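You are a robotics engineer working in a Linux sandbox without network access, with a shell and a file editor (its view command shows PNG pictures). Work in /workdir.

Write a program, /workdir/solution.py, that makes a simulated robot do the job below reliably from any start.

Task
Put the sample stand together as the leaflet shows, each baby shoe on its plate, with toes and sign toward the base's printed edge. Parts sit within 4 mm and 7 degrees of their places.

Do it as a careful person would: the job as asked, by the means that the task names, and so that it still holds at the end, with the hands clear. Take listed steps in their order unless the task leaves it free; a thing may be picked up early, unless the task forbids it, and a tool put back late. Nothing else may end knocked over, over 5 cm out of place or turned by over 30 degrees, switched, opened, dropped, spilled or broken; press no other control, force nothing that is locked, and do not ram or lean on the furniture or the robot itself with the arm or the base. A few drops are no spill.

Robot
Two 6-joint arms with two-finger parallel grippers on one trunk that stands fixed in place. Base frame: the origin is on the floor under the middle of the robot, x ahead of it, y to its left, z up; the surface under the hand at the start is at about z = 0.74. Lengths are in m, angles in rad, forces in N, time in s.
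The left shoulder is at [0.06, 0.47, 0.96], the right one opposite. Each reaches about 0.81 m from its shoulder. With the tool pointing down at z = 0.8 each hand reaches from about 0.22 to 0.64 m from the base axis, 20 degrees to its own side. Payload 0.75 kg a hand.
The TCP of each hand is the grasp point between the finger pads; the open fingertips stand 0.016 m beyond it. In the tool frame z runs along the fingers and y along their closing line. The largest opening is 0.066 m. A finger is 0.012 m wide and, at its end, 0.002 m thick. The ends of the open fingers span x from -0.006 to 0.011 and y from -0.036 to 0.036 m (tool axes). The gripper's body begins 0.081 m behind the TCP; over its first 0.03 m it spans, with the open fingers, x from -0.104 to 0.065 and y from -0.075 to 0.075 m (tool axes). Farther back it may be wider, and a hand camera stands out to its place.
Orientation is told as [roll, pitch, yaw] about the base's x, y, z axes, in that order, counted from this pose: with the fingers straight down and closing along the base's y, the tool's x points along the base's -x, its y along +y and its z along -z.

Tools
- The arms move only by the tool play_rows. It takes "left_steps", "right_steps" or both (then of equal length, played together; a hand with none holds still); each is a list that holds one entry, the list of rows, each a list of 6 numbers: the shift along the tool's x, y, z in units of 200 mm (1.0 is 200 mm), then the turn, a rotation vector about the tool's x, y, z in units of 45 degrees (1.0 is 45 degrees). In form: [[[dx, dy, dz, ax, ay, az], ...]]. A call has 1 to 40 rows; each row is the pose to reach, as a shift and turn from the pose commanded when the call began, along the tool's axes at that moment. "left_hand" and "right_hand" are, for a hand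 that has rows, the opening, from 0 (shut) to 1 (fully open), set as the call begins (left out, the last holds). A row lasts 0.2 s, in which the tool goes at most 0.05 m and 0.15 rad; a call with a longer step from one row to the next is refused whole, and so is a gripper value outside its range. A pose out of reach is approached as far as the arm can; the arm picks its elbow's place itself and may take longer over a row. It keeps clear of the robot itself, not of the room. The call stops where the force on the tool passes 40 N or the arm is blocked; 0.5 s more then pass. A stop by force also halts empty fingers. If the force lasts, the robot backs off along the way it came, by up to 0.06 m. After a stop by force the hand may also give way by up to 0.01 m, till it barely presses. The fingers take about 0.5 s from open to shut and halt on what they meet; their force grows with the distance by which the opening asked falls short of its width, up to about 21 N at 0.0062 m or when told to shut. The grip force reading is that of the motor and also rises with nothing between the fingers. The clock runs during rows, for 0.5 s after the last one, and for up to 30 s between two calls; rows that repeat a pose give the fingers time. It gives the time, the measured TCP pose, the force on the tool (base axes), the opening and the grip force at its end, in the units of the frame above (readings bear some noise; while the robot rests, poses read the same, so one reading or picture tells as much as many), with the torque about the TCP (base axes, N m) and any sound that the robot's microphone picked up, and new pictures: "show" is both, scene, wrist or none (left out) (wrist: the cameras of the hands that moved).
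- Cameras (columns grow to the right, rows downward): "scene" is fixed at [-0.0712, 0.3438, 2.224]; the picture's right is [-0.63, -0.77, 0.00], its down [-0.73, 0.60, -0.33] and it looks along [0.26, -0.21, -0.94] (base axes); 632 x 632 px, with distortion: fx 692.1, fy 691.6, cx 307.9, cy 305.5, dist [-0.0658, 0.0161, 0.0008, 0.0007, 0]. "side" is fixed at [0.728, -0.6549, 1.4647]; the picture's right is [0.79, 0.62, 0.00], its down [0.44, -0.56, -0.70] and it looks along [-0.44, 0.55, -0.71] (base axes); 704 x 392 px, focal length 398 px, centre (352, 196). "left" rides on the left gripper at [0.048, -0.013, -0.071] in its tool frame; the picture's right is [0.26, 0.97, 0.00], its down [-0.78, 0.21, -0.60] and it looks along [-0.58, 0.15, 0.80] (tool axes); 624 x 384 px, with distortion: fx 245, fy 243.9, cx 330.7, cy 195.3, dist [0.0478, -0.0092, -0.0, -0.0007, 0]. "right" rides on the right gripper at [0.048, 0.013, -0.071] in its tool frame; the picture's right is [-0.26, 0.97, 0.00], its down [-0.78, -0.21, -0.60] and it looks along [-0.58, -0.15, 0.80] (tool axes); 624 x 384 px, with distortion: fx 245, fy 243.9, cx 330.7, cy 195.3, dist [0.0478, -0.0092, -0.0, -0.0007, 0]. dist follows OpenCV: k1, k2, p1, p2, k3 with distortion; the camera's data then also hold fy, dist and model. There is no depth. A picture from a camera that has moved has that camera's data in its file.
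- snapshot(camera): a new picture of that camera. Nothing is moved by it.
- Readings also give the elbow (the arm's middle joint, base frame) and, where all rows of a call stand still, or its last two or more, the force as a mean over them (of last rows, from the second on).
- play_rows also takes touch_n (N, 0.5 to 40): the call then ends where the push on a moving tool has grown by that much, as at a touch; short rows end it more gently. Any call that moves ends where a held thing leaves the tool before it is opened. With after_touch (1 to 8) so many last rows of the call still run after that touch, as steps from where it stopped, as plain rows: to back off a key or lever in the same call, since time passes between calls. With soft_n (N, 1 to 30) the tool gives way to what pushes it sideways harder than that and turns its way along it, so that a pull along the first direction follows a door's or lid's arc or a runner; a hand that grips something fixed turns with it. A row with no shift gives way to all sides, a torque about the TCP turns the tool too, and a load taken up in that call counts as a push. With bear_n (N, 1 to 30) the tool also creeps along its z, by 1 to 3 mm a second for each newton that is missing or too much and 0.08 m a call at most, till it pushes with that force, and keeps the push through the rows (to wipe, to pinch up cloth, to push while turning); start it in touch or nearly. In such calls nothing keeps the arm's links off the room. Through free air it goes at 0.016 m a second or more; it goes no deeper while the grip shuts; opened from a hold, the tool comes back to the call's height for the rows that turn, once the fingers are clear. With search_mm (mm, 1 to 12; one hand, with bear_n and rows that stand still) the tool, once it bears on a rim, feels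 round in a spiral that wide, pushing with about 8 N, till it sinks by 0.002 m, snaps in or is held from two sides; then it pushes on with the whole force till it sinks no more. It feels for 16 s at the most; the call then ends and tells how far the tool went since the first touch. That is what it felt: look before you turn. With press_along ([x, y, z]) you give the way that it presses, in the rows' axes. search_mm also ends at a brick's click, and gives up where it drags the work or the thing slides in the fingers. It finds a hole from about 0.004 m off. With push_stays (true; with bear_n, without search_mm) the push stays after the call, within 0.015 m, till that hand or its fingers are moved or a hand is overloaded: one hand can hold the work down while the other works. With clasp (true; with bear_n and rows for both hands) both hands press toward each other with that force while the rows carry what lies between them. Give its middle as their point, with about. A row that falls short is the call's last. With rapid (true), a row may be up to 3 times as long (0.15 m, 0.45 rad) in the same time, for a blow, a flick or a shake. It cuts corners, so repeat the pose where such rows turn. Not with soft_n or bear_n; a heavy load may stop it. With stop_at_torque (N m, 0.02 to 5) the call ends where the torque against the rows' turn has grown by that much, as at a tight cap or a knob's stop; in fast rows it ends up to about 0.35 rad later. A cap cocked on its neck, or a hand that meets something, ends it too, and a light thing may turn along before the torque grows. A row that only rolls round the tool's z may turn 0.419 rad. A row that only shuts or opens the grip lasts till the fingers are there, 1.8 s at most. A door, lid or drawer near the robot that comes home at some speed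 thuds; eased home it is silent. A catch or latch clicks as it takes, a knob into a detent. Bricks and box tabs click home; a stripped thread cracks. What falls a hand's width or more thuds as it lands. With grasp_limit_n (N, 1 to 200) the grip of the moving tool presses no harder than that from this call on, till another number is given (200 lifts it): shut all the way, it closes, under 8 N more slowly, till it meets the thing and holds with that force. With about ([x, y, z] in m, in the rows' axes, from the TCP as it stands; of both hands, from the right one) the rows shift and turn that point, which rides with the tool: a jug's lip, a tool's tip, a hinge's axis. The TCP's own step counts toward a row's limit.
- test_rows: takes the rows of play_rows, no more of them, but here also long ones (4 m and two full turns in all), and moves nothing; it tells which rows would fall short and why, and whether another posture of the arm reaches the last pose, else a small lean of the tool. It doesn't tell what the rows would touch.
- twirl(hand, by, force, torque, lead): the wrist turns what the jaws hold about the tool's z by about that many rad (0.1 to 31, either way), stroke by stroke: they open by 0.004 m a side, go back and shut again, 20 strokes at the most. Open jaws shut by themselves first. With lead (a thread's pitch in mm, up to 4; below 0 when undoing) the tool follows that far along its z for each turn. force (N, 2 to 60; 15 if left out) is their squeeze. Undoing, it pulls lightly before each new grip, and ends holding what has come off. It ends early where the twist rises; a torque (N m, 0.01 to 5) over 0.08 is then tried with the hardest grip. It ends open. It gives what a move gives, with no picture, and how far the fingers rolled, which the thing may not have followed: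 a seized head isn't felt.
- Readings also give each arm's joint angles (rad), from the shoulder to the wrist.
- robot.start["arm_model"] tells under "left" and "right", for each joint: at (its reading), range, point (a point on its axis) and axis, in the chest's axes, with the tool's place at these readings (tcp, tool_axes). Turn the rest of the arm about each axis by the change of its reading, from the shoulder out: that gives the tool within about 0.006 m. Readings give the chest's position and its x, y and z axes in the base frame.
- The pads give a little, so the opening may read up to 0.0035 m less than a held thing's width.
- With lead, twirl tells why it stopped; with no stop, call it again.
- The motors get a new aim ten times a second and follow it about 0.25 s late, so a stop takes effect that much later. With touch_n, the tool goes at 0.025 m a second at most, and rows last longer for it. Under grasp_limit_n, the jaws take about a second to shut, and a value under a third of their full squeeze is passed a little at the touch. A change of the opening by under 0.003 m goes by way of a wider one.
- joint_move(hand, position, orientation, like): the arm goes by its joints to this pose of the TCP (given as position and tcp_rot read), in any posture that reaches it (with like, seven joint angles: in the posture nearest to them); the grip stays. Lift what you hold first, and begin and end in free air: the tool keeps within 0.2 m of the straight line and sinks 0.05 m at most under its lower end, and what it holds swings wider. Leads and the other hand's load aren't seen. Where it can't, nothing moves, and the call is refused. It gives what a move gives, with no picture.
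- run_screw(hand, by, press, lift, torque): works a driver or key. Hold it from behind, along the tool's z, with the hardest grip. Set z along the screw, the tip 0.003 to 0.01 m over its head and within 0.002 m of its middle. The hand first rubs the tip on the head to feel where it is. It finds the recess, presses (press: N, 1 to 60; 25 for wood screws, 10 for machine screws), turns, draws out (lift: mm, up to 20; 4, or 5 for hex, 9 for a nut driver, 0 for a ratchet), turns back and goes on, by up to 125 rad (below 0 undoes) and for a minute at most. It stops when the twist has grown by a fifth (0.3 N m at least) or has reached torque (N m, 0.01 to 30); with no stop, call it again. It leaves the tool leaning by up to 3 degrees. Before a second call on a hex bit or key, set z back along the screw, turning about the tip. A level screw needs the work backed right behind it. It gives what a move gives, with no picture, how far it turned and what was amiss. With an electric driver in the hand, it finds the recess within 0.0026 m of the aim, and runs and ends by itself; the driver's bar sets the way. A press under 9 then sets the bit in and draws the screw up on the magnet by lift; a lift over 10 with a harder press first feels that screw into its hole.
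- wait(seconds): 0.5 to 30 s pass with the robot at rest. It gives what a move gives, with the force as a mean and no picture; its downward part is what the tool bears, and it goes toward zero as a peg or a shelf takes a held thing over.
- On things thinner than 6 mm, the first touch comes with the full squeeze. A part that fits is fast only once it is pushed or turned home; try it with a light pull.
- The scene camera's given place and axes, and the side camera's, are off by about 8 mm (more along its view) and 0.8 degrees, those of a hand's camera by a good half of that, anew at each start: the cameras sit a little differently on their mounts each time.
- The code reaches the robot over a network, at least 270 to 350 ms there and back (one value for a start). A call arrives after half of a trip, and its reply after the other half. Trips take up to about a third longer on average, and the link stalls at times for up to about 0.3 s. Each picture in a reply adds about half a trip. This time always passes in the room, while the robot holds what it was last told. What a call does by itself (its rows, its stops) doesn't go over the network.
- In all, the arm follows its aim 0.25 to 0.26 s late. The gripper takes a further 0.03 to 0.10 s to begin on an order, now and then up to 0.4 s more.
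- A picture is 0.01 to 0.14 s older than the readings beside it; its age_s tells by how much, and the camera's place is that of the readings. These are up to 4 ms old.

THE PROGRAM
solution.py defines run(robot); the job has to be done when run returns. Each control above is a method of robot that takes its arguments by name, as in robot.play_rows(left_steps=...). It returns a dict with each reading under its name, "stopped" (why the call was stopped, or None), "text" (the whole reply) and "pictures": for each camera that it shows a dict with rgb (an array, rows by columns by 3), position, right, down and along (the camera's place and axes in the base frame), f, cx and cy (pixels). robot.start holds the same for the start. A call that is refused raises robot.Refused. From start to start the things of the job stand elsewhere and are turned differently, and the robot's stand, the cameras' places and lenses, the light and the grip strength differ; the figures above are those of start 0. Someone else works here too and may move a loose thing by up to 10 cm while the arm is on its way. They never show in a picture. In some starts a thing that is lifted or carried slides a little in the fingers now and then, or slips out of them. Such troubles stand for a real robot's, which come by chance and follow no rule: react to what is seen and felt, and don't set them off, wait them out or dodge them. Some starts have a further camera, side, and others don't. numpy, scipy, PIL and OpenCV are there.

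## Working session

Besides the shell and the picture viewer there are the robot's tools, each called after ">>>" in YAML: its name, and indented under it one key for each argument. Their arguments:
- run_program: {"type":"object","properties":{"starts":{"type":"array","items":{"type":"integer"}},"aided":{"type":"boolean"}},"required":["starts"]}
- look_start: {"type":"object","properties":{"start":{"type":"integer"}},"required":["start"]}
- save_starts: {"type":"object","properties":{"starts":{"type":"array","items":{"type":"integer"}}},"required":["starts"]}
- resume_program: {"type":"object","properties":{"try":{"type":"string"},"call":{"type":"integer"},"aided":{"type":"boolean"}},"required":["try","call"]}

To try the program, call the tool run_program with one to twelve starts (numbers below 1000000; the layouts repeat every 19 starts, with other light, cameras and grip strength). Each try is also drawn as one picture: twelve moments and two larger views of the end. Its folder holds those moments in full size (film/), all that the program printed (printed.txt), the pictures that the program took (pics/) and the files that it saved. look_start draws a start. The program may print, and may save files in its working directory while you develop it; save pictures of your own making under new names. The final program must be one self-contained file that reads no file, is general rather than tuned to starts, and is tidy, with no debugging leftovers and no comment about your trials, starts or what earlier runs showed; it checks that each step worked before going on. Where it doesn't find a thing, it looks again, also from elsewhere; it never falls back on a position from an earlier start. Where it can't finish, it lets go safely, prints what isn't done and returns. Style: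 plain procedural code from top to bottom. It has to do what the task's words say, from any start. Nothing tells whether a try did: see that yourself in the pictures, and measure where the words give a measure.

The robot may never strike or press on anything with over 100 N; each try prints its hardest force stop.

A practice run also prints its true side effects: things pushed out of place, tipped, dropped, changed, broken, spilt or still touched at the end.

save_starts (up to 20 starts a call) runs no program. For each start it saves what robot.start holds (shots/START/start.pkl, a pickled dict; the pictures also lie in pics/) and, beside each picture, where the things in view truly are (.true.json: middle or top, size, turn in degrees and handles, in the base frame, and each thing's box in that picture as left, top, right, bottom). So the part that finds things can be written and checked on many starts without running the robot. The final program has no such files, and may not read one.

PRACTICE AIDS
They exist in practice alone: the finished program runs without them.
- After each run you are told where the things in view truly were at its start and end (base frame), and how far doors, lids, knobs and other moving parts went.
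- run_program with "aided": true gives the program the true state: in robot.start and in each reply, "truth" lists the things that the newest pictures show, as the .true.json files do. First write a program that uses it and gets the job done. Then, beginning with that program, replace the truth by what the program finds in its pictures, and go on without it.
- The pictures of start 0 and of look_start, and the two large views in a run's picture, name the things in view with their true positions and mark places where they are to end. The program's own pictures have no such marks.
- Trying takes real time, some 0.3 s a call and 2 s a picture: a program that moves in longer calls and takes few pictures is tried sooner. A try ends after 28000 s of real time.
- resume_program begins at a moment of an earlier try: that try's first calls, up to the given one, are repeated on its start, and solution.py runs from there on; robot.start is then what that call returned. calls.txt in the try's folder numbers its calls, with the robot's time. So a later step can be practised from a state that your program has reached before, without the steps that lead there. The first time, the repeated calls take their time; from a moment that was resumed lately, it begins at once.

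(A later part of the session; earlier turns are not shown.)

```bash
cd /workdir; cat src/a_geometry.py src/b_shapes.py
```

```text
"""Put the sample stand together: posts, sign post, plates, baby shoes and sign.

One Kalman filter holds the errors of the arms and the cameras and the pose of every
thing. Things are found by their colour and measured by fitting their outlines to the
pictures. Each part is picked, passed on if one hand can't do it all, lined up under the
hand's camera, set in gently and checked.
"""
from itertools import product

import cv2
import numpy as np
from scipy.interpolate import CubicSpline
from scipy.optimize import linear_sum_assignment
from scipy.sparse.csgraph import dijkstra
from scipy.spatial import ConvexHull
from scipy.spatial.transform import Rotation

TABLE = 0.74
SIDES = ("left", "right")
X, Y, Z = np.eye(3)
RANDOM = np.random.default_rng(1)


class Bag:
    """A record of named values."""

    def __init__(self, **values):
        vars(self).update(values)


# ---------------------------------------------------------------- poses


def pose(rotation=np.eye(3), position=(0, 0, 0)):
    rotation, position = np.asarray(rotation), np.asarray(position)
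    out = np.zeros(np.broadcast_shapes(rotation.shape[:-2], position.shape[:-1]) + (4, 4))
    out[..., :3, :3], out[..., :3, 3], out[..., 3, 3] = rotation, position, 1
    return out


def shift(x=0.0, y=0.0, z=0.0):
    return pose(position=np.stack(np.broadcast_arrays(x, y, z), -1))


def turn(axis, angle):
    """The pose that turns about a unit axis; angle may be an array."""
    angle = np.asarray(angle, float)[..., None, None]
    k = skew(axis)
    return pose(np.eye(3) + np.sin(angle) * k + (1 - np.cos(angle)) * (k @ k))


def skew(v):
    return np.array([[0, -v[2], v[1]], [v[2], 0, -v[0]], [-v[1], v[0], 0]])


def unit(v):
    return v / (np.linalg.norm(v, axis=-1, keepdims=True) + 1e-12)


def inverse(a):
    back = np.swapaxes(a[..., :3, :3], -1, -2)
    return pose(back, -(back @ a[..., :3, 3:])[..., 0])


def apply(a, points):
    return points @ np.swapaxes(a[..., :3, :3], -1, -2) + a[..., None, :3, 3]


def from_twist(twist):
    """A twist is a rotation vector followed by a shift."""
    return pose(Rotation.from_rotvec(twist[:3]).as_matrix(), twist[3:6])


def to_twist(a):
    return np.r_[Rotation.from_matrix(a[:3, :3]).as_rotvec(), a[:3, 3]]


def adjoint(a):
    out = np.zeros((6, 6))
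    out[:3, :3] = out[3:, 3:] = a[:3, :3]
    out[3:, :3] = skew(a[:3, 3]) @ a[:3, :3]
    return out


def apart(a, b):
    """Distance and angle between two poses."""
    twist = to_twist(inverse(a) @ b)
    return np.linalg.norm(twist[3:]), np.linalg.norm(twist[:3])


def straight(a, b, step, angle_step=0.1):
    """Poses on the straight way from a (left out) to b."""
    twist = to_twist(inverse(a) @ b)
    distance, angle = apart(a, b)
    count = max(1, int(np.ceil(max(distance / step, angle / angle_step))))
    return np.array([a @ from_twist(twist * k / count) for k in range(1, count + 1)])


# ---------------------------------------------------------------- arm kinematics

SHOULDER = {"left": np.array([0.06, 0.47, 0.96]), "right": np.array([0.06, -0.47, 0.96])}
UPPER_ARM, FOREARM, HAND = np.array([0.05955, 0, 0.3]), 0.3, 0.1998
JOINT_AXES = (Z, Y, Y, Z, Y, Z)
JOINT_LOW = np.array([-2.2, -1.4, 0.33, -2.0, 0.13, -2.95])
JOINT_HIGH = np.array([2.2, 1.225, 2.85, 2.0, 2.12, 2.95])
TOOL_DOWN = turn(Y, np.pi)


def links(side, q):
    """The frames of the six joints and of the TCP."""
    frame, frames = pose(position=SHOULDER[side]), []
    for j, before in enumerate((0 * Z, 0 * Z, UPPER_ARM, FOREARM * Z, 0 * Z, 0 * Z)):
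        frame = frame @ pose(position=before) @ turn(JOINT_AXES[j], q[..., j])
        frames.append(frame)
    return frames + [frame @ shift(z=HAND)]


def forward(side, q):
    return links(side, q)[-1]


def solve(side, tcp):
    """Joint angles for TCP poses; the elbow is straight where a pose is too far."""
    wrist = tcp[..., :3, 3] - tcp[..., :3, 2] * HAND - SHOULDER[side]
    out, upper = np.hypot(wrist[..., 0], wrist[..., 1]), np.linalg.norm(UPPER_ARM)
    offset = np.arctan2(UPPER_ARM[0], UPPER_ARM[2])
    cosine = (out**2 + wrist[..., 2] ** 2 - upper**2 - FOREARM**2) / (2 * upper * FOREARM)
    bend = np.arccos(np.clip(cosine, -1, 1))
    waist, elbow = np.arctan2(wrist[..., 1], wrist[..., 0]), bend + offset
    shoulder = np.arctan2(out, wrist[..., 2]) - offset
    shoulder -= np.arctan2(FOREARM * np.sin(bend), upper + FOREARM * np.cos(bend))
    m = turn(Y, -shoulder - elbow) @ turn(Z, -waist) @ tcp
    roll, pitch = np.arctan2(m[..., 1, 2], m[..., 0, 2]), np.arccos(np.clip(m[..., 2, 2], -1, 1))
    return np.stack([waist, shoulder, elbow, roll, pitch, np.arctan2(m[..., 2, 1], -m[..., 2, 0])], -1)


def joint_room(q):
    return np.minimum(q - JOINT_LOW, JOINT_HIGH - q).min(-1)


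def bend_of(q):
    return q[..., 2] - JOINT_LOW[2]


def joint_twists(side, q):
    """Columns: the twist of the hand, in the base frame, for each joint."""
    return np.array([adjoint(f)[:, :3] @ axis for f, axis in zip(links(side, q), JOINT_AXES)]).T


# ---------------------------------------------------------------- colours
# Ranges of log(red / green), log(blue / green) and log(green), all against white. A line
# between two colours is known by the one that comes first here.

COLOURS = {"yellow": ((0.04, 0.15), (-0.9, -0.33), (-1.4, 0.2)),
           "pink": ((0.15, 0.38), (0.04, 0.18), (-1.2, 0.1)),
           "blue": ((-0.25, -0.11), (0.07, 0.22), (-1.1, 0.2)),
           "sign": ((0.05, 0.2), (0.24, 0.6), (-1.1, -0.1)),
           "rose": ((0.5, 0.8), (0.2, 0.36), (-1.4, -0.6)),
           "lilac": ((0.04, 0.1), (0.3, 0.41), (-1.1, -0.25)),
           "sole": ((-0.02, 0.04), (0.04, 0.1), (-0.6, 0.5)),
           "blush": ((0.03, 0.11), (0.02, 0.09), (-0.8, 0.3)),
           "grey": ((-0.07, -0.03), (0.05, 0.11), (-1.2, -0.35)),
           "white": ((-0.02, 0.025), (-0.03, 0.022), (-0.25, 0.5)),
           "paper": ((-0.02, 0.025), (-0.03, 0.022), (-0.3, 0.5)),
           "card": ((-0.02, 0.03), (-0.03, 0.03), (-0.5, 0.5)),
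           "wood": ((0.15, 0.3), (-0.4, -0.17), (-1.2, -0.1)),
           "plate": ((0.03, 0.11), (0.12, 0.28), (-1.6, -0.55)),
           "black": ((-0.04, 0.035), (-0.03, 0.09), (-2.6, -1.15)),
           "slate": ((-0.08, -0.02), (0.05, 0.13), (-1.4, -0.87)),
           "dark": ((-1, 1), (-1, 1), (-9, -0.85))}
HUES, RANGES, COLOUR_FADE = list(COLOURS), np.array(list(COLOURS.values()), np.float32), (0.035, 0.05, 0.35)

# ---------------------------------------------------------------- shapes
# A thing's frame has its origin under its middle, z up, toes along +y and print facing -y.


def box(x, y, z, bevel=0.0):
    """Corner points of a box; x and y are widths or ranges, z is a range."""
    x, y = [(-s / 2, s / 2) if np.isscalar(s) else s for s in (x, y)]
    points = []
    for inset in ((bevel, 0), (0, bevel)):
        points += [(a, b, c) for a in (x[0] + inset[0], x[1] - inset[0])
                   for b in (y[0] + inset[1], y[1] - inset[1]) for c in z]
    return np.unique(points, axis=0)


def slab(outline, levels):
    """Points of a prism from rows of (y, half width)."""
    return np.array([(s * w, y, z) for y, w in outline for s in (-1, 1) for z in levels])


def spaced(a, b, step):
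    count = max(1, int(round(np.linalg.norm(b - a) / step)))
    return [a + (b - a) * (k + 0.5) / count for k in range(count)]


def make_shape(colour, solids, creased=(), front=None, step=0.003, slack=0.0002):
    """A union of convex solids, with sample points on its edges.

    Each row of edges holds a point, the edge's direction, the normals of the faces to its left
    and right, and whether it shows between them; sides holds the colours of those faces.
    creased lists the solids whose sharp edges show. front is the normal of the one face that
    has the colour, if the others are plain card. slack is how far the model may be off.
    """
    planes, edges = [], []
    for index, points in enumerate(solids):
        hull = ConvexHull(points)
        planes.append(np.unique(hull.equations.round(7), axis=0))
        for i, j in [(i, j) for i, near in enumerate(hull.neighbors) for j in near if i < j]:
            left, right = hull.equations[i, :3], hull.equations[j, :3]
            a, b = points[np.intersect1d(hull.simplices[i], hull.simplices[j])]
            if left @ right < 0.99999 and np.linalg.norm(b - a) > 0.0012:
                sharp = index in creased and left @ right < 0.3
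                edges += [np.r_[p, unit(np.cross(left, right)), left, right, sharp] for p in spaced(a, b, step)]
    edges = np.array(edges)
    for faces in planes:
        for first, second in ((6, 9), (9, 6)):
            beside = edges[:, :3] + 0.0004 * edges[:, first:first + 3] - 0.0002 * edges[:, second:second + 3]
            edges = edges[(beside @ faces[:, :3].T + faces[:, 3]).max(1) > 0]
    sides = np.full((len(edges), 2), HUES.index(colour))
    if front is not None:
        sides[edges[:, 6:12].reshape(-1, 2, 3) @ front < 0.9] = HUES.index("card")
    boxes = np.array([(p.min(0), p.max(0)) for p in solids])
    return Bag(colour=colour, planes=planes, edges=edges, sides=sides, mesh=None, slack=slack,
               boxes=boxes, low=boxes[:, 0].min(0), high=boxes[:, 1].max(0), corners=np.vstack(solids))


def paint(shape, patches):
    """Give a shape a finer skin to be seen by: grids of points, closed in each row, with a colour for each cell."""
    edges, sides, lengths, triangles, hues = [], [], [], [], []
    for grid, cells in patches:
        a, b, c, d = grid[:-1], np.roll(grid, -1, 1)[:-1], np.roll(grid, -1, 1)[1:], grid[1:]
        faces = np.dstack([unit(np.cross(c - a, d - b)), cells])
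        for start, end, left, right in ((a[1:], b[1:], faces[1:], faces[:-1]), (d, a, faces, np.roll(faces, 1, 1))):
            for share in (0.25, 0.75):
                rows = [start + (end - start) * share, unit(end - start), left[..., :3], right[..., :3], left[..., 3] != right[..., 3]]
                edges.append(np.dstack(rows).reshape(-1, 13))
                sides.append(np.c_[left[..., 3].ravel(), right[..., 3].ravel()])
                lengths.append(np.linalg.norm(end - start, axis=-1).ravel() / 2)
        triangles += [np.stack(corners, 2).reshape(-1, 3, 3) for corners in ((a, b, c), (a, c, d))]
        hues += [cells.ravel()] * 2
    keep = np.diff(np.floor(np.cumsum(np.concatenate(lengths)) / 0.003), prepend=0) > 0
    shape.edges, shape.sides = np.vstack(edges)[keep], np.vstack(sides)[keep].astype(int)
    shape.mesh = np.vstack(triangles), np.concatenate(hues)
    return shape


BASE_TOP, HOLE, HOLE_FLOOR = 0.024, 0.0168, 0.005
HOLES = {"short post": (-0.1, -0.025), "medium post": (0, -0.025), "long post": (0.1, -0.025), "sign post": (0, 0.082)}
POST, POST_LENGTH = 0.016, {"short post": 0.055, "medium post": 0.085, "long post": 0.115}
SOCKET_DEPTH, PLATE_TOP = 0.014, 0.019
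SLOT_FLOOR, SIGN_POST_TOP = 0.17, 0.182
SLOT_WALL = np.array([(x, y, z) for x in (-0.02, 0.02) for y, z in (
    (0.003, SLOT_FLOOR), (0.008, SLOT_FLOOR), (0.008, SIGN_POST_TOP), (0.0042, SIGN_POST_TOP), (0.003, 0.1808))])
SOLE = [(-0.07, 0.007), (-0.0675, 0.0143), (-0.063, 0.02), (-0.054, 0.0242), (-0.04, 0.0253), (-0.015, 0.025),
        (0.0, 0.0268), (0.015, 0.0297), (0.03, 0.0312), (0.043, 0.0295), (0.055, 0.0258), (0.063, 0.0194),
        (0.068, 0.01), (0.07, 0.002)]


def add_rims(shape, rims, mouths):
    """Add edges of a shape against the dark: rims, given by their ends, step and face, and the mouths of square holes."""
    for side in (mouths[:, None] @ turn(Z, np.arange(4) * np.pi / 2)).reshape(-1, 4, 4):
        rims = rims + [(*apply(side, np.array([(0.006, -HOLE / 2, 0), (-0.006, -HOLE / 2, 0)])), 0.002, side[:3, 2])]
    edges = [np.r_[p, unit(b - a), face, face, 1] for a, b, step, face in rims for p in spaced(a, b, step)]
    shape.edges = np.vstack([shape.edges, edges])
    shape.sides = np.vstack([shape.sides, np.tile([HUES.index(shape.colour), HUES.index("dark")], (len(edges), 1))])
    return shape


def base_shape():
    """The base is seen by the rims of its bright top and of its holes alone."""
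    shape, rims = make_shape("white", [box(0.3, 0.21, (0, BASE_TOP), 0.012)]), []
    shape.edges, shape.sides = shape.edges[:0], shape.sides[:0]
    for k, (w, d) in enumerate([(0.128, 0.105), (0.083, 0.15)] * 2):
        rims.append((*apply(turn(Z, k * np.pi / 2), np.array([(-w, -d, BASE_TOP), (w, -d, BASE_TOP)])), 0.006, Z))
    return add_rims(shape, rims, np.array([shift(*spot, BASE_TOP) for spot in HOLES.values()]))


def plate_shape():
    deck = (SOCKET_DEPTH, PLATE_TOP)
    solids = [slab(SOLE[:6], deck), slab(SOLE[5:7], deck), slab(SOLE[6:], deck),
              slab(SOLE[:4], (deck[0], 0.025)), box(0.028, 0.028, (0, deck[0]))]
    return add_rims(make_shape("plate", solids, creased=(0, 1, 2), slack=0.0003), [], turn(X, [np.pi]))


# One half of a shoe, in tenths of a mm. Each row is a ring from the heel to the toe, going up from the
# sole and down inside: first the rings' x, then their y, then their z.
SHOE_RINGS = np.array([
    (0, 118, 200, 219, 219, 255, 282, 253, 141, 0), (0, 131, 218, 237, 230, 269, 294, 262, 153, 0),
    (0, 132, 219, 237, 232, 267, 290, 258, 151, 0), (0, 122, 206, 224, 218, 251, 272, 243, 142, 0),
    (0, 120, 204, 214, 224, 256, 271, 233, 131, 0), (0, 121, 199, 222, 226, 249, 253, 193, 100, 0),
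    (0, 119, 194, 216, 219, 227, 210, 145, 72, 0), (0, 113, 187, 215, 209, 186, 160, 115, 62, 0),
    (0, 110, 186, 214, 208, 177, 153, 113, 62, 0), (0, 95, 162, 181, 175, 149, 138, 106, 59, 0),
    (0, 75, 134, 152, 152, 133, 119, 100, 53, 0), (0, 103, 170, 196, 200, 194, 168, 130, 65, 0),
    (0, 98, 175, 212, 220, 242, 236, 203, 107, 0),
    (-663, -636, -544, -366, -125, 96, 296, 486, 619, 657), (-673, -650, -549, -365, -124, 95, 296, 494, 634, 672),
    (-673, -649, -546, -360, -123, 95, 296, 492, 633, 674), (-657, -635, -533, -348, -121, 95, 295, 486, 622, 660),
    (-656, -628, -525, -334, -123, 94, 282, 466, 593, 627), (-656, -628, -528, -358, -129, 71, 230, 370, 457, 482),
    (-650, -623, -528, -369, -157, -18, 93, 167, 216, 236), (-638, -609, -521, -377, -229, -139, -84, -63, -50, -45),
    (-641, -612, -522, -375, -228, -126, -108, -87, -73, -66), (-612, -590, -515, -376, -241, -142, -148, -122, -103, -98),
    (-575, -555, -494, -376, -236, -157, -124, -99, -85, -78), (-617, -594, -517, -376, -181, -50, 17, 68, 101, 112),
    (-631, -603, -533, -376, -139, 80, 260, 402, 506, 536),
    (28, 18, 9, 10, 11, 12, 15, 32, 58, 66), (51, 44, 36, 28, 33, 38, 32, 43, 71, 80),
    (144, 140, 131, 124, 115, 107, 100, 109, 132, 143), (184, 180, 166, 159, 140, 123, 110, 122, 148, 160),
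    (326, 316, 291, 212, 177, 200, 208, 221, 231, 234), (390, 382, 354, 290, 286, 322, 340, 334, 337, 335),
    (470, 461, 423, 375, 400, 453, 466, 461, 462, 461), (537, 540, 491, 451, 496, 561, 585, 611, 627, 630),
    (574, 564, 524, 482, 522, 580, 612, 644, 662, 665), (601, 590, 550, 514, 558, 586, 621, 643, 664, 668),
    (574, 564, 526, 483, 529, 562, 591, 614, 632, 636), (493, 480, 437, 392, 420, 469, 499, 526, 544, 542),
    (162, 163, 159, 152, 163, 173, 168, 176, 197, 193)]).reshape(3, 13, 10).transpose(1, 2, 0) / 10000
# The back and front edges of the strap (x, y, z), and the side of the loop at the heel (y, z).
STRAP = np.array([
    (-243, -260, -220, -104, 2, 104, 223, 271, 259), (-258, -253, -220, -109, 1, 111, 222, 266, 277),
    (-48, -43, -32, -22, -25, -22, -29, -43, -42), (98, 94, 95, 108, 113, 112, 95, 101, 109),
    (273, 419, 547, 630, 657, 625, 545, 415, 270), (251, 372, 490, 573, 596, 568, 489, 367, 248)]).reshape(3, 2, 9).transpose(1, 2, 0) / 10000
LOOP = np.array([(-663, -636, -662, -727, -764, -756, -692), (430, 520, 641, 661, 616, 556, 504)]).T / 10000
TRIMS = {"yellow": ("grey", "grey"), "pink": ("rose", "blush"), "blue": ("lilac", "lilac")}


def shoe_shape(colour):
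    """The upper with its sole, heel patch, collar and dark inside; the strap; the loop at the heel."""
    upper, sole, heel, collar, dark = [HUES.index(name) for name in (colour, "sole", *TRIMS[colour], "dark")]
    rings = np.hstack([SHOE_RINGS, SHOE_RINGS[:, -2::-1] * (-1, 1, 1)])
    body = CubicSpline(np.arange(19), rings, axis=1, bc_type="periodic")(np.arange(54) / 3)
    body = np.vstack([body[:1] * (0, 1, 1), body, body[-1:] * (0, 1, 1)])
    column = np.minimum(np.arange(54), np.arange(54)[::-1])
    cells = [dark] + [sole] * 3 + [np.where(column < 9, heel, upper)] + [upper] * 3 + [np.where(column < 15, collar, upper)] * 5 + [dark]
    strap = CubicSpline(np.arange(9), STRAP, axis=1)(np.linspace(0, 8, 21))
    strap = np.stack([*strap, *((strap[::-1] - 0.03 * Z) * (0.9, 1, 0.9) + 0.03 * Z)], 1)
    loop = np.array([[(x, y, z) for y, z in LOOP] for x in (-0.0042, -0.0042, 0.0042, 0.0042)])
    loop[[0, 3], :, 1:] = LOOP.mean(0)
    points = rings[[0, 2, 4, 5, 6, 8, 9]].reshape(-1, 3)
    solids = [points[(low < points[:, 1]) & (points[:, 1] < high)] for low, high in ((-1, -0.01), (-0.025, 0.014), (0.005, 1))]
    shape = make_shape(colour, solids + [STRAP.reshape(-1, 3), loop.reshape(-1, 3)], step=0.1, slack=0.0004)
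    return paint(shape, [(body, np.array([np.broadcast_to(row, 54) for row in cells])), (strap, np.full((20, 4), upper)),
                         (loop, np.full((3, len(LOOP)), upper))])


SHAPES = {name: make_shape("wood", [box(POST, POST, (0, length), 0.0006)], creased=(0,), step=0.002)
          for name, length in POST_LENGTH.items()}
SHAPES["base"] = base_shape()
SHAPES["plate"] = plate_shape()
SHAPES["sign post"] = make_shape("black", [
    box(POST, POST, (0, 0.162), 0.0006), box(0.04, 0.016, (0.162, SLOT_FLOOR)),
    SLOT_WALL, SLOT_WALL * (1, -1, 1)], creased=(2, 3), step=0.002)
SHAPES["sign"] = make_shape("sign", [box(0.15, 0.005, (0, 0.07))], creased=(0,), front=-Y, step=0.002)
SHAPES["rack"] = add_rims(make_shape("slate", [box(0.21, 0.06, (0, 0.02))], step=0.005, slack=0.0005),
                          [], shift(np.array([-0.075, -0.025, 0.025, 0.075]), 0, 0.02))
SHAPES["block"] = make_shape("wood", [box(0.08, 0.05, (0, 0.018))], slack=0.0005)
for shoe_colour in ("yellow", "pink", "blue"):
    SHAPES[shoe_colour + " shoe"] = shoe_shape(shoe_colour)

SHEET = shift(y=-0.0965) @ turn(X, np.radians(63))
SHAPES["leaflet"] = make_shape("paper", [apply(SHEET, box(0.42, (0, 0.297), (-0.002, 0)))], step=0.008, slack=0.001)

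# The finger on the +y side of the shut hand: its solids, and straight edges with their outward sides.
FINGER = make_shape("black", [
    np.array([(8.5, 0, 15.8), (-1.4, 0, 15.4), (8.5, 2.2, 15.8), (-1.4, 2.2, 15.4), (18.6, 24.4, -35),
              (18.6, 6, -38), (-29, 7.7, -60), (-29, 25, -60), (18, 7, -62), (18, 25, -62)]) / 1000,
    np.array([(20 + 4.5 * np.sin(a), y, -50 + 11 * np.cos(a)) for a in np.linspace(0, 2 * np.pi, 13)[1:]
              for y in (6.2, 25.2)]) / 1000,
    box((-0.033, 0.0205), (0.007, 0.026), (-0.095, -0.059))])
FINGER_EDGES = [((0.0092, 0.0037, 0.0116), (0.0170, 0.0210, -0.0277), Y),
                ((-0.0036, 0.0006, 0.0094), (-0.0277, 0.0073, -0.0564), -X),
                ((0.0062, 0.0, 0.01565), (0.0008, -0.0001, 0.01542), Z)]
```

```bash
cd /workdir; cat src/i_plan.py
```

```text
# ---------------------------------------------------------------- what goes where

PLATE_POSTS = {"low plate": "short post", "middle plate": "medium post", "high plate": "long post"}
SHOE_PLATES = {"yellow shoe": "low plate", "pink shoe": "middle plate", "blue shoe": "high plate"}
STEPS = [list(POST_LENGTH), ["sign post"], list(PLATE_POSTS), list(SHOE_PLATES), ["sign"]]


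def seat_of(name):
    """The thing that a part is placed against when the stand is done, and the part's pose in it."""
    base, to_print = WORLD.things["base"], turn(Z, np.pi)
    if name in HOLES:
        return base, shift(*HOLES[name], HOLE_FLOOR)
    if name in PLATE_POSTS:
        post = PLATE_POSTS[name]
        return base, shift(*HOLES[post], HOLE_FLOOR + POST_LENGTH[post] - SOCKET_DEPTH) @ to_print
    if name == "sign":
        post = WORLD.things["sign post"]
        return post, shift(z=SLOT_FLOOR) @ (np.eye(4) if relative(post, base)[0, 0] > 0 else to_print)
    return WORLD.things[SHOE_PLATES[name]], shift(y=0.0007, z=PLATE_TOP)


def symmetries(kind):
    if kind in POST_LENGTH:
        spins = turn(Z, np.arange(4) * np.pi / 2)
        return np.vstack([spins, spins @ shift(z=POST_LENGTH[kind]) @ turn(X, np.pi)])
    return turn(Z, np.arange(2 if kind == "sign post" else 1) * np.pi)


def goals_of(name):
    host, seat = seat_of(name)
    return where(host) @ seat @ symmetries(WORLD.things[name].kind)


# ---------------------------------------------------------------- grips

PINCH = np.array([0.003, 0, 0.008])
PITCHES = np.radians([*range(-70, 71, 10), *range(90, 271, 20)])
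SLANT_PITCHES = np.radians([-30, -10, 10, 25, 40, 45, 50, 55, 60, 65, 70])
LIFT, HOVER = 0.04, 0.05
MOST_TROUBLES = 12


def slants(swings, rolls):
    return [(a * s, b * r) for a in swings for b in rolls for s in {1, -1 if a else 1} for r in {1, -1 if b else 1}]


def grip_spots(kind):
    """The opening to come with, and rows of point, heading, width, cost and slants (swing and roll, degrees)."""
    across, square, any_way = np.pi / 2, [(0, 0)], slants((0, 15, 30, 45), (0,))
    if kind in POST_LENGTH:
        return 0.036, [((0, 0, POST_LENGTH[kind] - down), heading, POST, cost, ways) for heading in (0, across)
                       for down, cost, ways in ((0.016, 0, square), (0.005, 1.0, any_way))]
    if kind == "sign post":
        return 0.036, [((0, 0, z), heading, POST, cost, ways) for heading in (0, across)
                       for z, cost, ways in ((0.1, 0, square), (0.135, 0.15, any_way), (0.168, 0.5, square))]
    if kind == "plate":
        return OPENING, [((0, -0.012, 0.0165), across, 0.051, 0, slants((0, 10), (0, 8))),
                         ((0, -0.026, 0.0165), across, 0.05, 0.3, slants((0, 15), (0, 8))),
                         ((0, -0.046, 0.0185), across, 0.05, 1.0, slants((0, 15, 30), (0, 11))),
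                         ((0, 0, 0.003), across, 0.028, 0, [(0, 180), (90, 180)])]
    if kind == "sign":
        return 0.03, [((x, 0, 0.052), 0, 0.005, (x / 0.06) ** 2, slants((0, 8, 16), (0, 7, 14)) if abs(x) > 0.03 else square)
                      for x in (-0.062, -0.04, -0.02, 0, 0.02, 0.04, 0.062)]
    return OPENING, [((0, -0.026, 0.032), across, 0.044, 0, slants((0, 15), (0, 12))),
                     ((0, -0.04, 0.032), across, 0.043, 0.3, slants((0, 25), (0, 12))),
                     ((0, 0.032, 0.017), across, 0.054, 1.5, square),
                     ((0, 0.036, 0.021), across, 0.04, 0, slants((0,), (90,)))]


def hand_gaps(shape, hands, width):
    """For hand poses in a shape's frame: the gap from each of the hand's balls to the shape."""
    balls = hand_balls(width)
    centres = apply(hands, balls[:, :3])
    return np.min([(centres @ p[:, :3].T + p[:, 3]).max(-1) for p in shape.planes], 0) - balls[:, 3]


def backed_off(hands, distance):
    return hands @ shift(z=-distance)


def stand_off(shape, hands, opening):
    """How far back along its fingers a hand is well clear of the shape."""
    distances = np.arange(0.04, 0.131, 0.015)
    clear = np.array([hand_gaps(shape, backed_off(hands, d), opening).min(-1) > 0.016 for d in distances])
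    return np.where(clear.any(0), distances[clear.argmax(0)], np.inf)


def make_grips(kind):
    """Poses of the hand in a part's frame: to come at, and once it holds.

    A slanted grip only serves to bring an awkward part to a better spot, except on the sign,
    which the fingers turn square.
    """
    shape, (opening, spots), rows = SHAPES[kind], grip_spots(kind), []
    for point, heading, width, cost, ways in spots:
        for (swing, roll), flip in [(way, flip) for way in np.radians(ways) for flip in (0, np.pi)]:
            slanted = bool(swing or roll)
            pitches = SLANT_PITCHES if slanted else PITCHES
            spot, lean = shift(*point) @ turn(Z, heading + flip), turn(Y, -pitches) @ TOOL_DOWN @ shift(*-PINCH)
            hands = spot @ turn(Z, swing) @ turn(X, roll) @ lean
            held, rough = (spot @ lean, False) if kind == "sign" else (hands, slanted)
            shut = hand_gaps(shape, held, width + 0.008 * rough)
            fits = (shut.min(-1) > -0.0025) & (shut[:, -len(BODY_BALLS):].min(-1) > 0.004)
            fits &= np.min([hand_gaps(shape, backed_off(hands, d), opening).min(-1) for d in (0, 0.02, 0.04)], 0) > 0.001
            backs = stand_off(shape, hands, opening)
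            # The camera has to see a post's foot, so there the hand should lean to the camera's side.
            blind = np.minimum(pitches - 0.35, 0) / 0.6 if "post" in kind else np.minimum(pitches, 0) / 1.5
            costs = cost + np.minimum(blind**2, 3) + 0.3 * np.minimum(np.abs(pitches - 0.3), 1.5) ** 2
            slant = slanted + min(2 * abs(swing) + 5 * abs(roll), 5)
            rows += [(hands[k], held[k], width, costs[k], slant, rough, backs[k]) for k in np.flatnonzero(fits & (backs < 1))]
    if "post" in kind:
        # A post that has fallen is taken with the very tips of the fingers.
        rows += [(backed_off(hand, 0.006), backed_off(held, 0.006), width, cost, 1, rough, back)
                 for hand, held, width, cost, slant, rough, back in rows if not slant and abs(hand[2, 2]) < 0.8]
    if kind in POST_LENGTH:
        over = symmetries(kind)[-1]
        rows += [(over @ hand, over @ held, *rest) for hand, held, *rest in rows]
    hand, held, width, cost, slant, rough, back = map(np.array, zip(*rows))
    return Bag(hand=hand, held=held, width=width, cost=cost, slant=slant, rough=rough, back=back,
               index=np.arange(len(rows)), opening=opening)


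def some_grips(grips, chosen):
    return Bag(**{key: value if key == "opening" else value[chosen] for key, value in vars(grips).items()})


# ---------------------------------------------------------------- planning carries


def grip_costs(arm, places, grips, blocks, lift=LIFT, least=0.003, coming=False, fine=False):
    """For each place of a part and each grip: how awkward it is for the arm to come, hold and lift.

    For fine work the elbow should be well bent: a stretched arm moves in jerks.
    """
    hands = places[:, None] @ (grips.hand if coming else grips.held)
    cost = np.full(hands.shape[:2], np.inf)
    near = joint_room(solve(arm.side, hands)) > 0.012
    hands, back = hands[near], np.broadcast_to(grips.back, near.shape)[near]
    q = solve(arm.side, np.array([hands, backed_off(hands, back / 2), backed_off(hands, back), shift(z=lift) @ hands]))
    room = np.where(np.abs(q - q[0]).max((0, 2), initial=0) < 1, joint_room(q).min(0), -1)
    gaps = np.where(room > 0, 0.06, -1)
    if blocks and (room > 0).any():
        gaps[room > 0] = clearance(*robot_balls(arm.side, q[:, room > 0], grips.opening), blocks).min(0)
    awkward = 2 * np.maximum(1 - room / 0.33, 0) ** 2 + 2 * np.maximum(1 - gaps / 0.016, 0) ** 2
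    awkward += 3 * fine * np.maximum(1 - bend_of(q[0]) / 0.6, 0) ** 2
    cost[near] = np.where(gaps > least, awkward, np.inf)
    return cost


def table_places(part, blocks):
    """Free poses for a part, upright, among the spots where things stood at first."""
    dice, count = np.random.default_rng(part.troubles), 2500
    hull = ConvexHull(WORLD.table_spots).equations
    spots = dice.uniform(WORLD.table_spots.min(0), WORLD.table_spots.max(0), (count, 2))
    places, balls = shift(*spots.T, TABLE) @ turn(Z, dice.uniform(-np.pi, np.pi, count)), skin(part.shape)
    free = clearance(apply(places, balls[:, :3]), balls[:, 3], blocks, table=False) > 0.018
    free &= (spots @ hull[:, :2].T + hull[:, 2]).max(1) < 0.01
    far = np.linalg.norm(spots - (0.3, 0.45 if middle(part)[1] > 0.2 else 0.0), axis=1) + dice.uniform(0, 0.3, count)
    return places[free][np.argsort(far[free])[:140]]


def air_places(part):
    dice, count = np.random.default_rng(part.troubles), 600
    spots = dice.uniform((0.3, -0.15, 0.93), (0.48, 0.1, 1.08), (count, 3))
    tilts = Rotation.from_rotvec(dice.normal(0, 1, (count, 3)) * dice.choice([0.25, 1.2], (count, 1))).as_matrix()
    return pose(tilts, spots) @ turn(Z, dice.uniform(-np.pi, np.pi, count))


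def sharing_costs(grips, air):
    """For a hand's grip and the other hand's: how awkward it is to pass the part from one to the other."""
    fingers = [(3, side * (grips.opening * 500 + y), z, r) for side in (-1, 1)
               for y, z, r in ((2, 10, 7), (6, -4, 11), (12, -25, 17), (18, -60, 27))]
    balls = np.vstack([np.array(fingers) / 1000, BODY_BALLS])
    centres = apply(grips.held, balls[:, :3])
    gaps = np.array([ball_gaps(c, balls[:, 3], centres, balls[:, 3]) for c in centres])
    both = np.full(gaps.shape, np.inf)
    for left, right in zip(*air):
        both = np.minimum(both, left[:, None] + right)
    costs = 4 + 3 * np.maximum(1 - gaps / 0.025, 0) + grips.cost / 2
    return np.where((gaps > 0.008) & (grips.slant == 0), costs, np.inf) + np.array([both, both.T])


def passing_place(part, giver, grips, aloft, blocks):
    """The best of these poses in the air for passing a part from the first grip to the second."""
    costs = sum(grip_costs(arm, aloft, some_grips(grips, [k]), blocks, 0, 0.025)[:, 0]
                for k, arm in enumerate((giver, other_arm(giver))))
    balls = skin(part.shape)
    costs[clearance(apply(aloft, balls[:, :3]), balls[:, 3], blocks) < 0.035] = np.inf
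    return aloft[np.argmin(costs - aloft[:, 2, 2] / 2 + 3 * aloft[:, 2, 3])] if costs.min() < np.inf else None


def failure_costs(part, what, grips):
    """For each arm and grip: the added cost of having failed at this step with a like grip."""
    costs = np.zeros((2, len(grips.cost)))
    for failed, side, hand in part.failures:
        costs[SIDES.index(side)] += 2 * (failed == what) * (np.abs(grips.hand - hand).max((1, 2)) < 0.2)
    return costs


def next_step(part, goals, least=0.003):
    """The first step of the cheapest way to bring a part to one of these poses.

    The step is "pick" (with grip), or with the part in hand "seat" (at the goal with this
    index), "put" (at a place on the table) or "pass" (at a place, to the other hand's grip).
    It is None if there is no way, even with less clearance than least.
    """
    grips, blocks, arms = WORLD.grips[part.kind], obstacles(part), list(WORLD.arms.values())
    holder = holder_of(part)
    if holder:
        grips = some_grips(grips, np.r_[part.grip.index, np.flatnonzero(grips.slant == 0)])
        grips.held[0] = inverse(part.local)
        start = np.full((2, len(grips.cost)), np.inf)
        start[SIDES.index(holder.side), 0] = 0
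    else:
        start = np.array([grip_costs(arm, where(part)[None], grips, blocks, LIFT, least, coming=True)[0] for arm in arms])
        start += grips.cost + grips.slant + failure_costs(part, "pick", grips)
        chosen = np.union1d(np.flatnonzero(grips.slant == 0), np.argsort(start)[:, :25])
        grips, start = some_grips(grips, chosen), start[:, chosen]
    seat = np.array([grip_costs(arm, goals, grips, blocks, HOVER, least, fine=True) for arm in arms])
    seat += np.where(grips.rough, np.inf, grips.cost) + failure_costs(part, "seat", grips)[:, None]
    options = [seat.min(1)]
    if (start + options[0]).min() > (5 if holder else 3.5) and start.min() < np.inf:
        places, aloft = table_places(part, blocks) if part.kind != "sign" else goals[:0], air_places(part)
        put = np.array([grip_costs(arm, places, grips, blocks, LIFT, least) for arm in arms]) + grips.cost / 2
        shared = sharing_costs(grips, [grip_costs(arm, aloft, grips, None, 0) for arm in arms])
        for _ in range(3):
            rest = np.min(options, 0)
            onward = (put + (rest + grips.slant)[:, None]).min((0, 2), initial=np.inf)
            by_table = put + onward[:, None] + 2 + (part.kind == "sign post") + part.puts
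            by_hand = shared + rest[::-1, None]
            options = [options[0], by_table.min(1, initial=np.inf), by_hand.min(2)]
    total = start + np.array(options)
    way, side, index = np.unravel_index(total.argmin(), total.shape)
    step = Bag(what=("seat", "put", "pass")[way] if holder else "pick", arm=arms[side], cost=total.min())
    if step.cost == np.inf:
        step.what = None
    elif step.what == "pick":
        step.grip = some_grips(grips, index)
    elif step.what == "seat":
        step.index = seat[side, :, 0].argmin()
    elif step.what == "put":
        step.place = places[by_table[side, :, 0].argmin()]
    else:
        for taken in np.argsort(by_hand[side, 0])[:12]:
            step.grip, step.place = some_grips(grips, taken), passing_place(part, holder, some_grips(grips, [0, taken]), aloft, blocks)
            if step.place is not None and by_hand[side, 0, taken] < np.inf:
                return step
        step.what = None
    if step.what is None and least > (-0.004 if holder else 0):
        return next_step(part, goals, least - 0.004)
    return step


def way_down(part):
    """The step that puts a held part on the table, wherever that is easiest."""
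    arm, blocks = holder_of(part), obstacles(part)
    places = table_places(part, blocks)
    grip = Bag(held=inverse(part.local)[None], back=part.grip.back, opening=part.grip.opening)
    costs = grip_costs(arm, places, grip, blocks, least=-0.005)
    return Bag(what="put" if costs.min() < np.inf else None, arm=arm, place=places[costs.argmin()])


def easiest(names):
    """Of the parts that a step leaves free in their order, the one to do next, and its first step."""
    things, best = WORLD.things, (np.inf, None)
    for rank, name in enumerate(names):
        role = names[0] if name in PLATE_POSTS else name
        if things[name].known and things[name].troubles < MOST_TROUBLES and best[0] > 1.5:
            step = next_step(things[name], goals_of(role))
            worth = step.cost + 0.7 * rank * (name in SHOE_PLATES) + 0.5 * things[name].troubles
            if step.what and worth < best[0]:
                best = worth, name, role, step
    if not best[1]:
        raise Defeat("no way is left to place: " + ", ".join(names))
    _, name, role, step = best
    # The plates are all alike: whichever is easiest goes on the lowest free post.
    things[name], things[role] = things[role], things[name]
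    things[name].name, things[role].name = name, role
    return things[role], step
```

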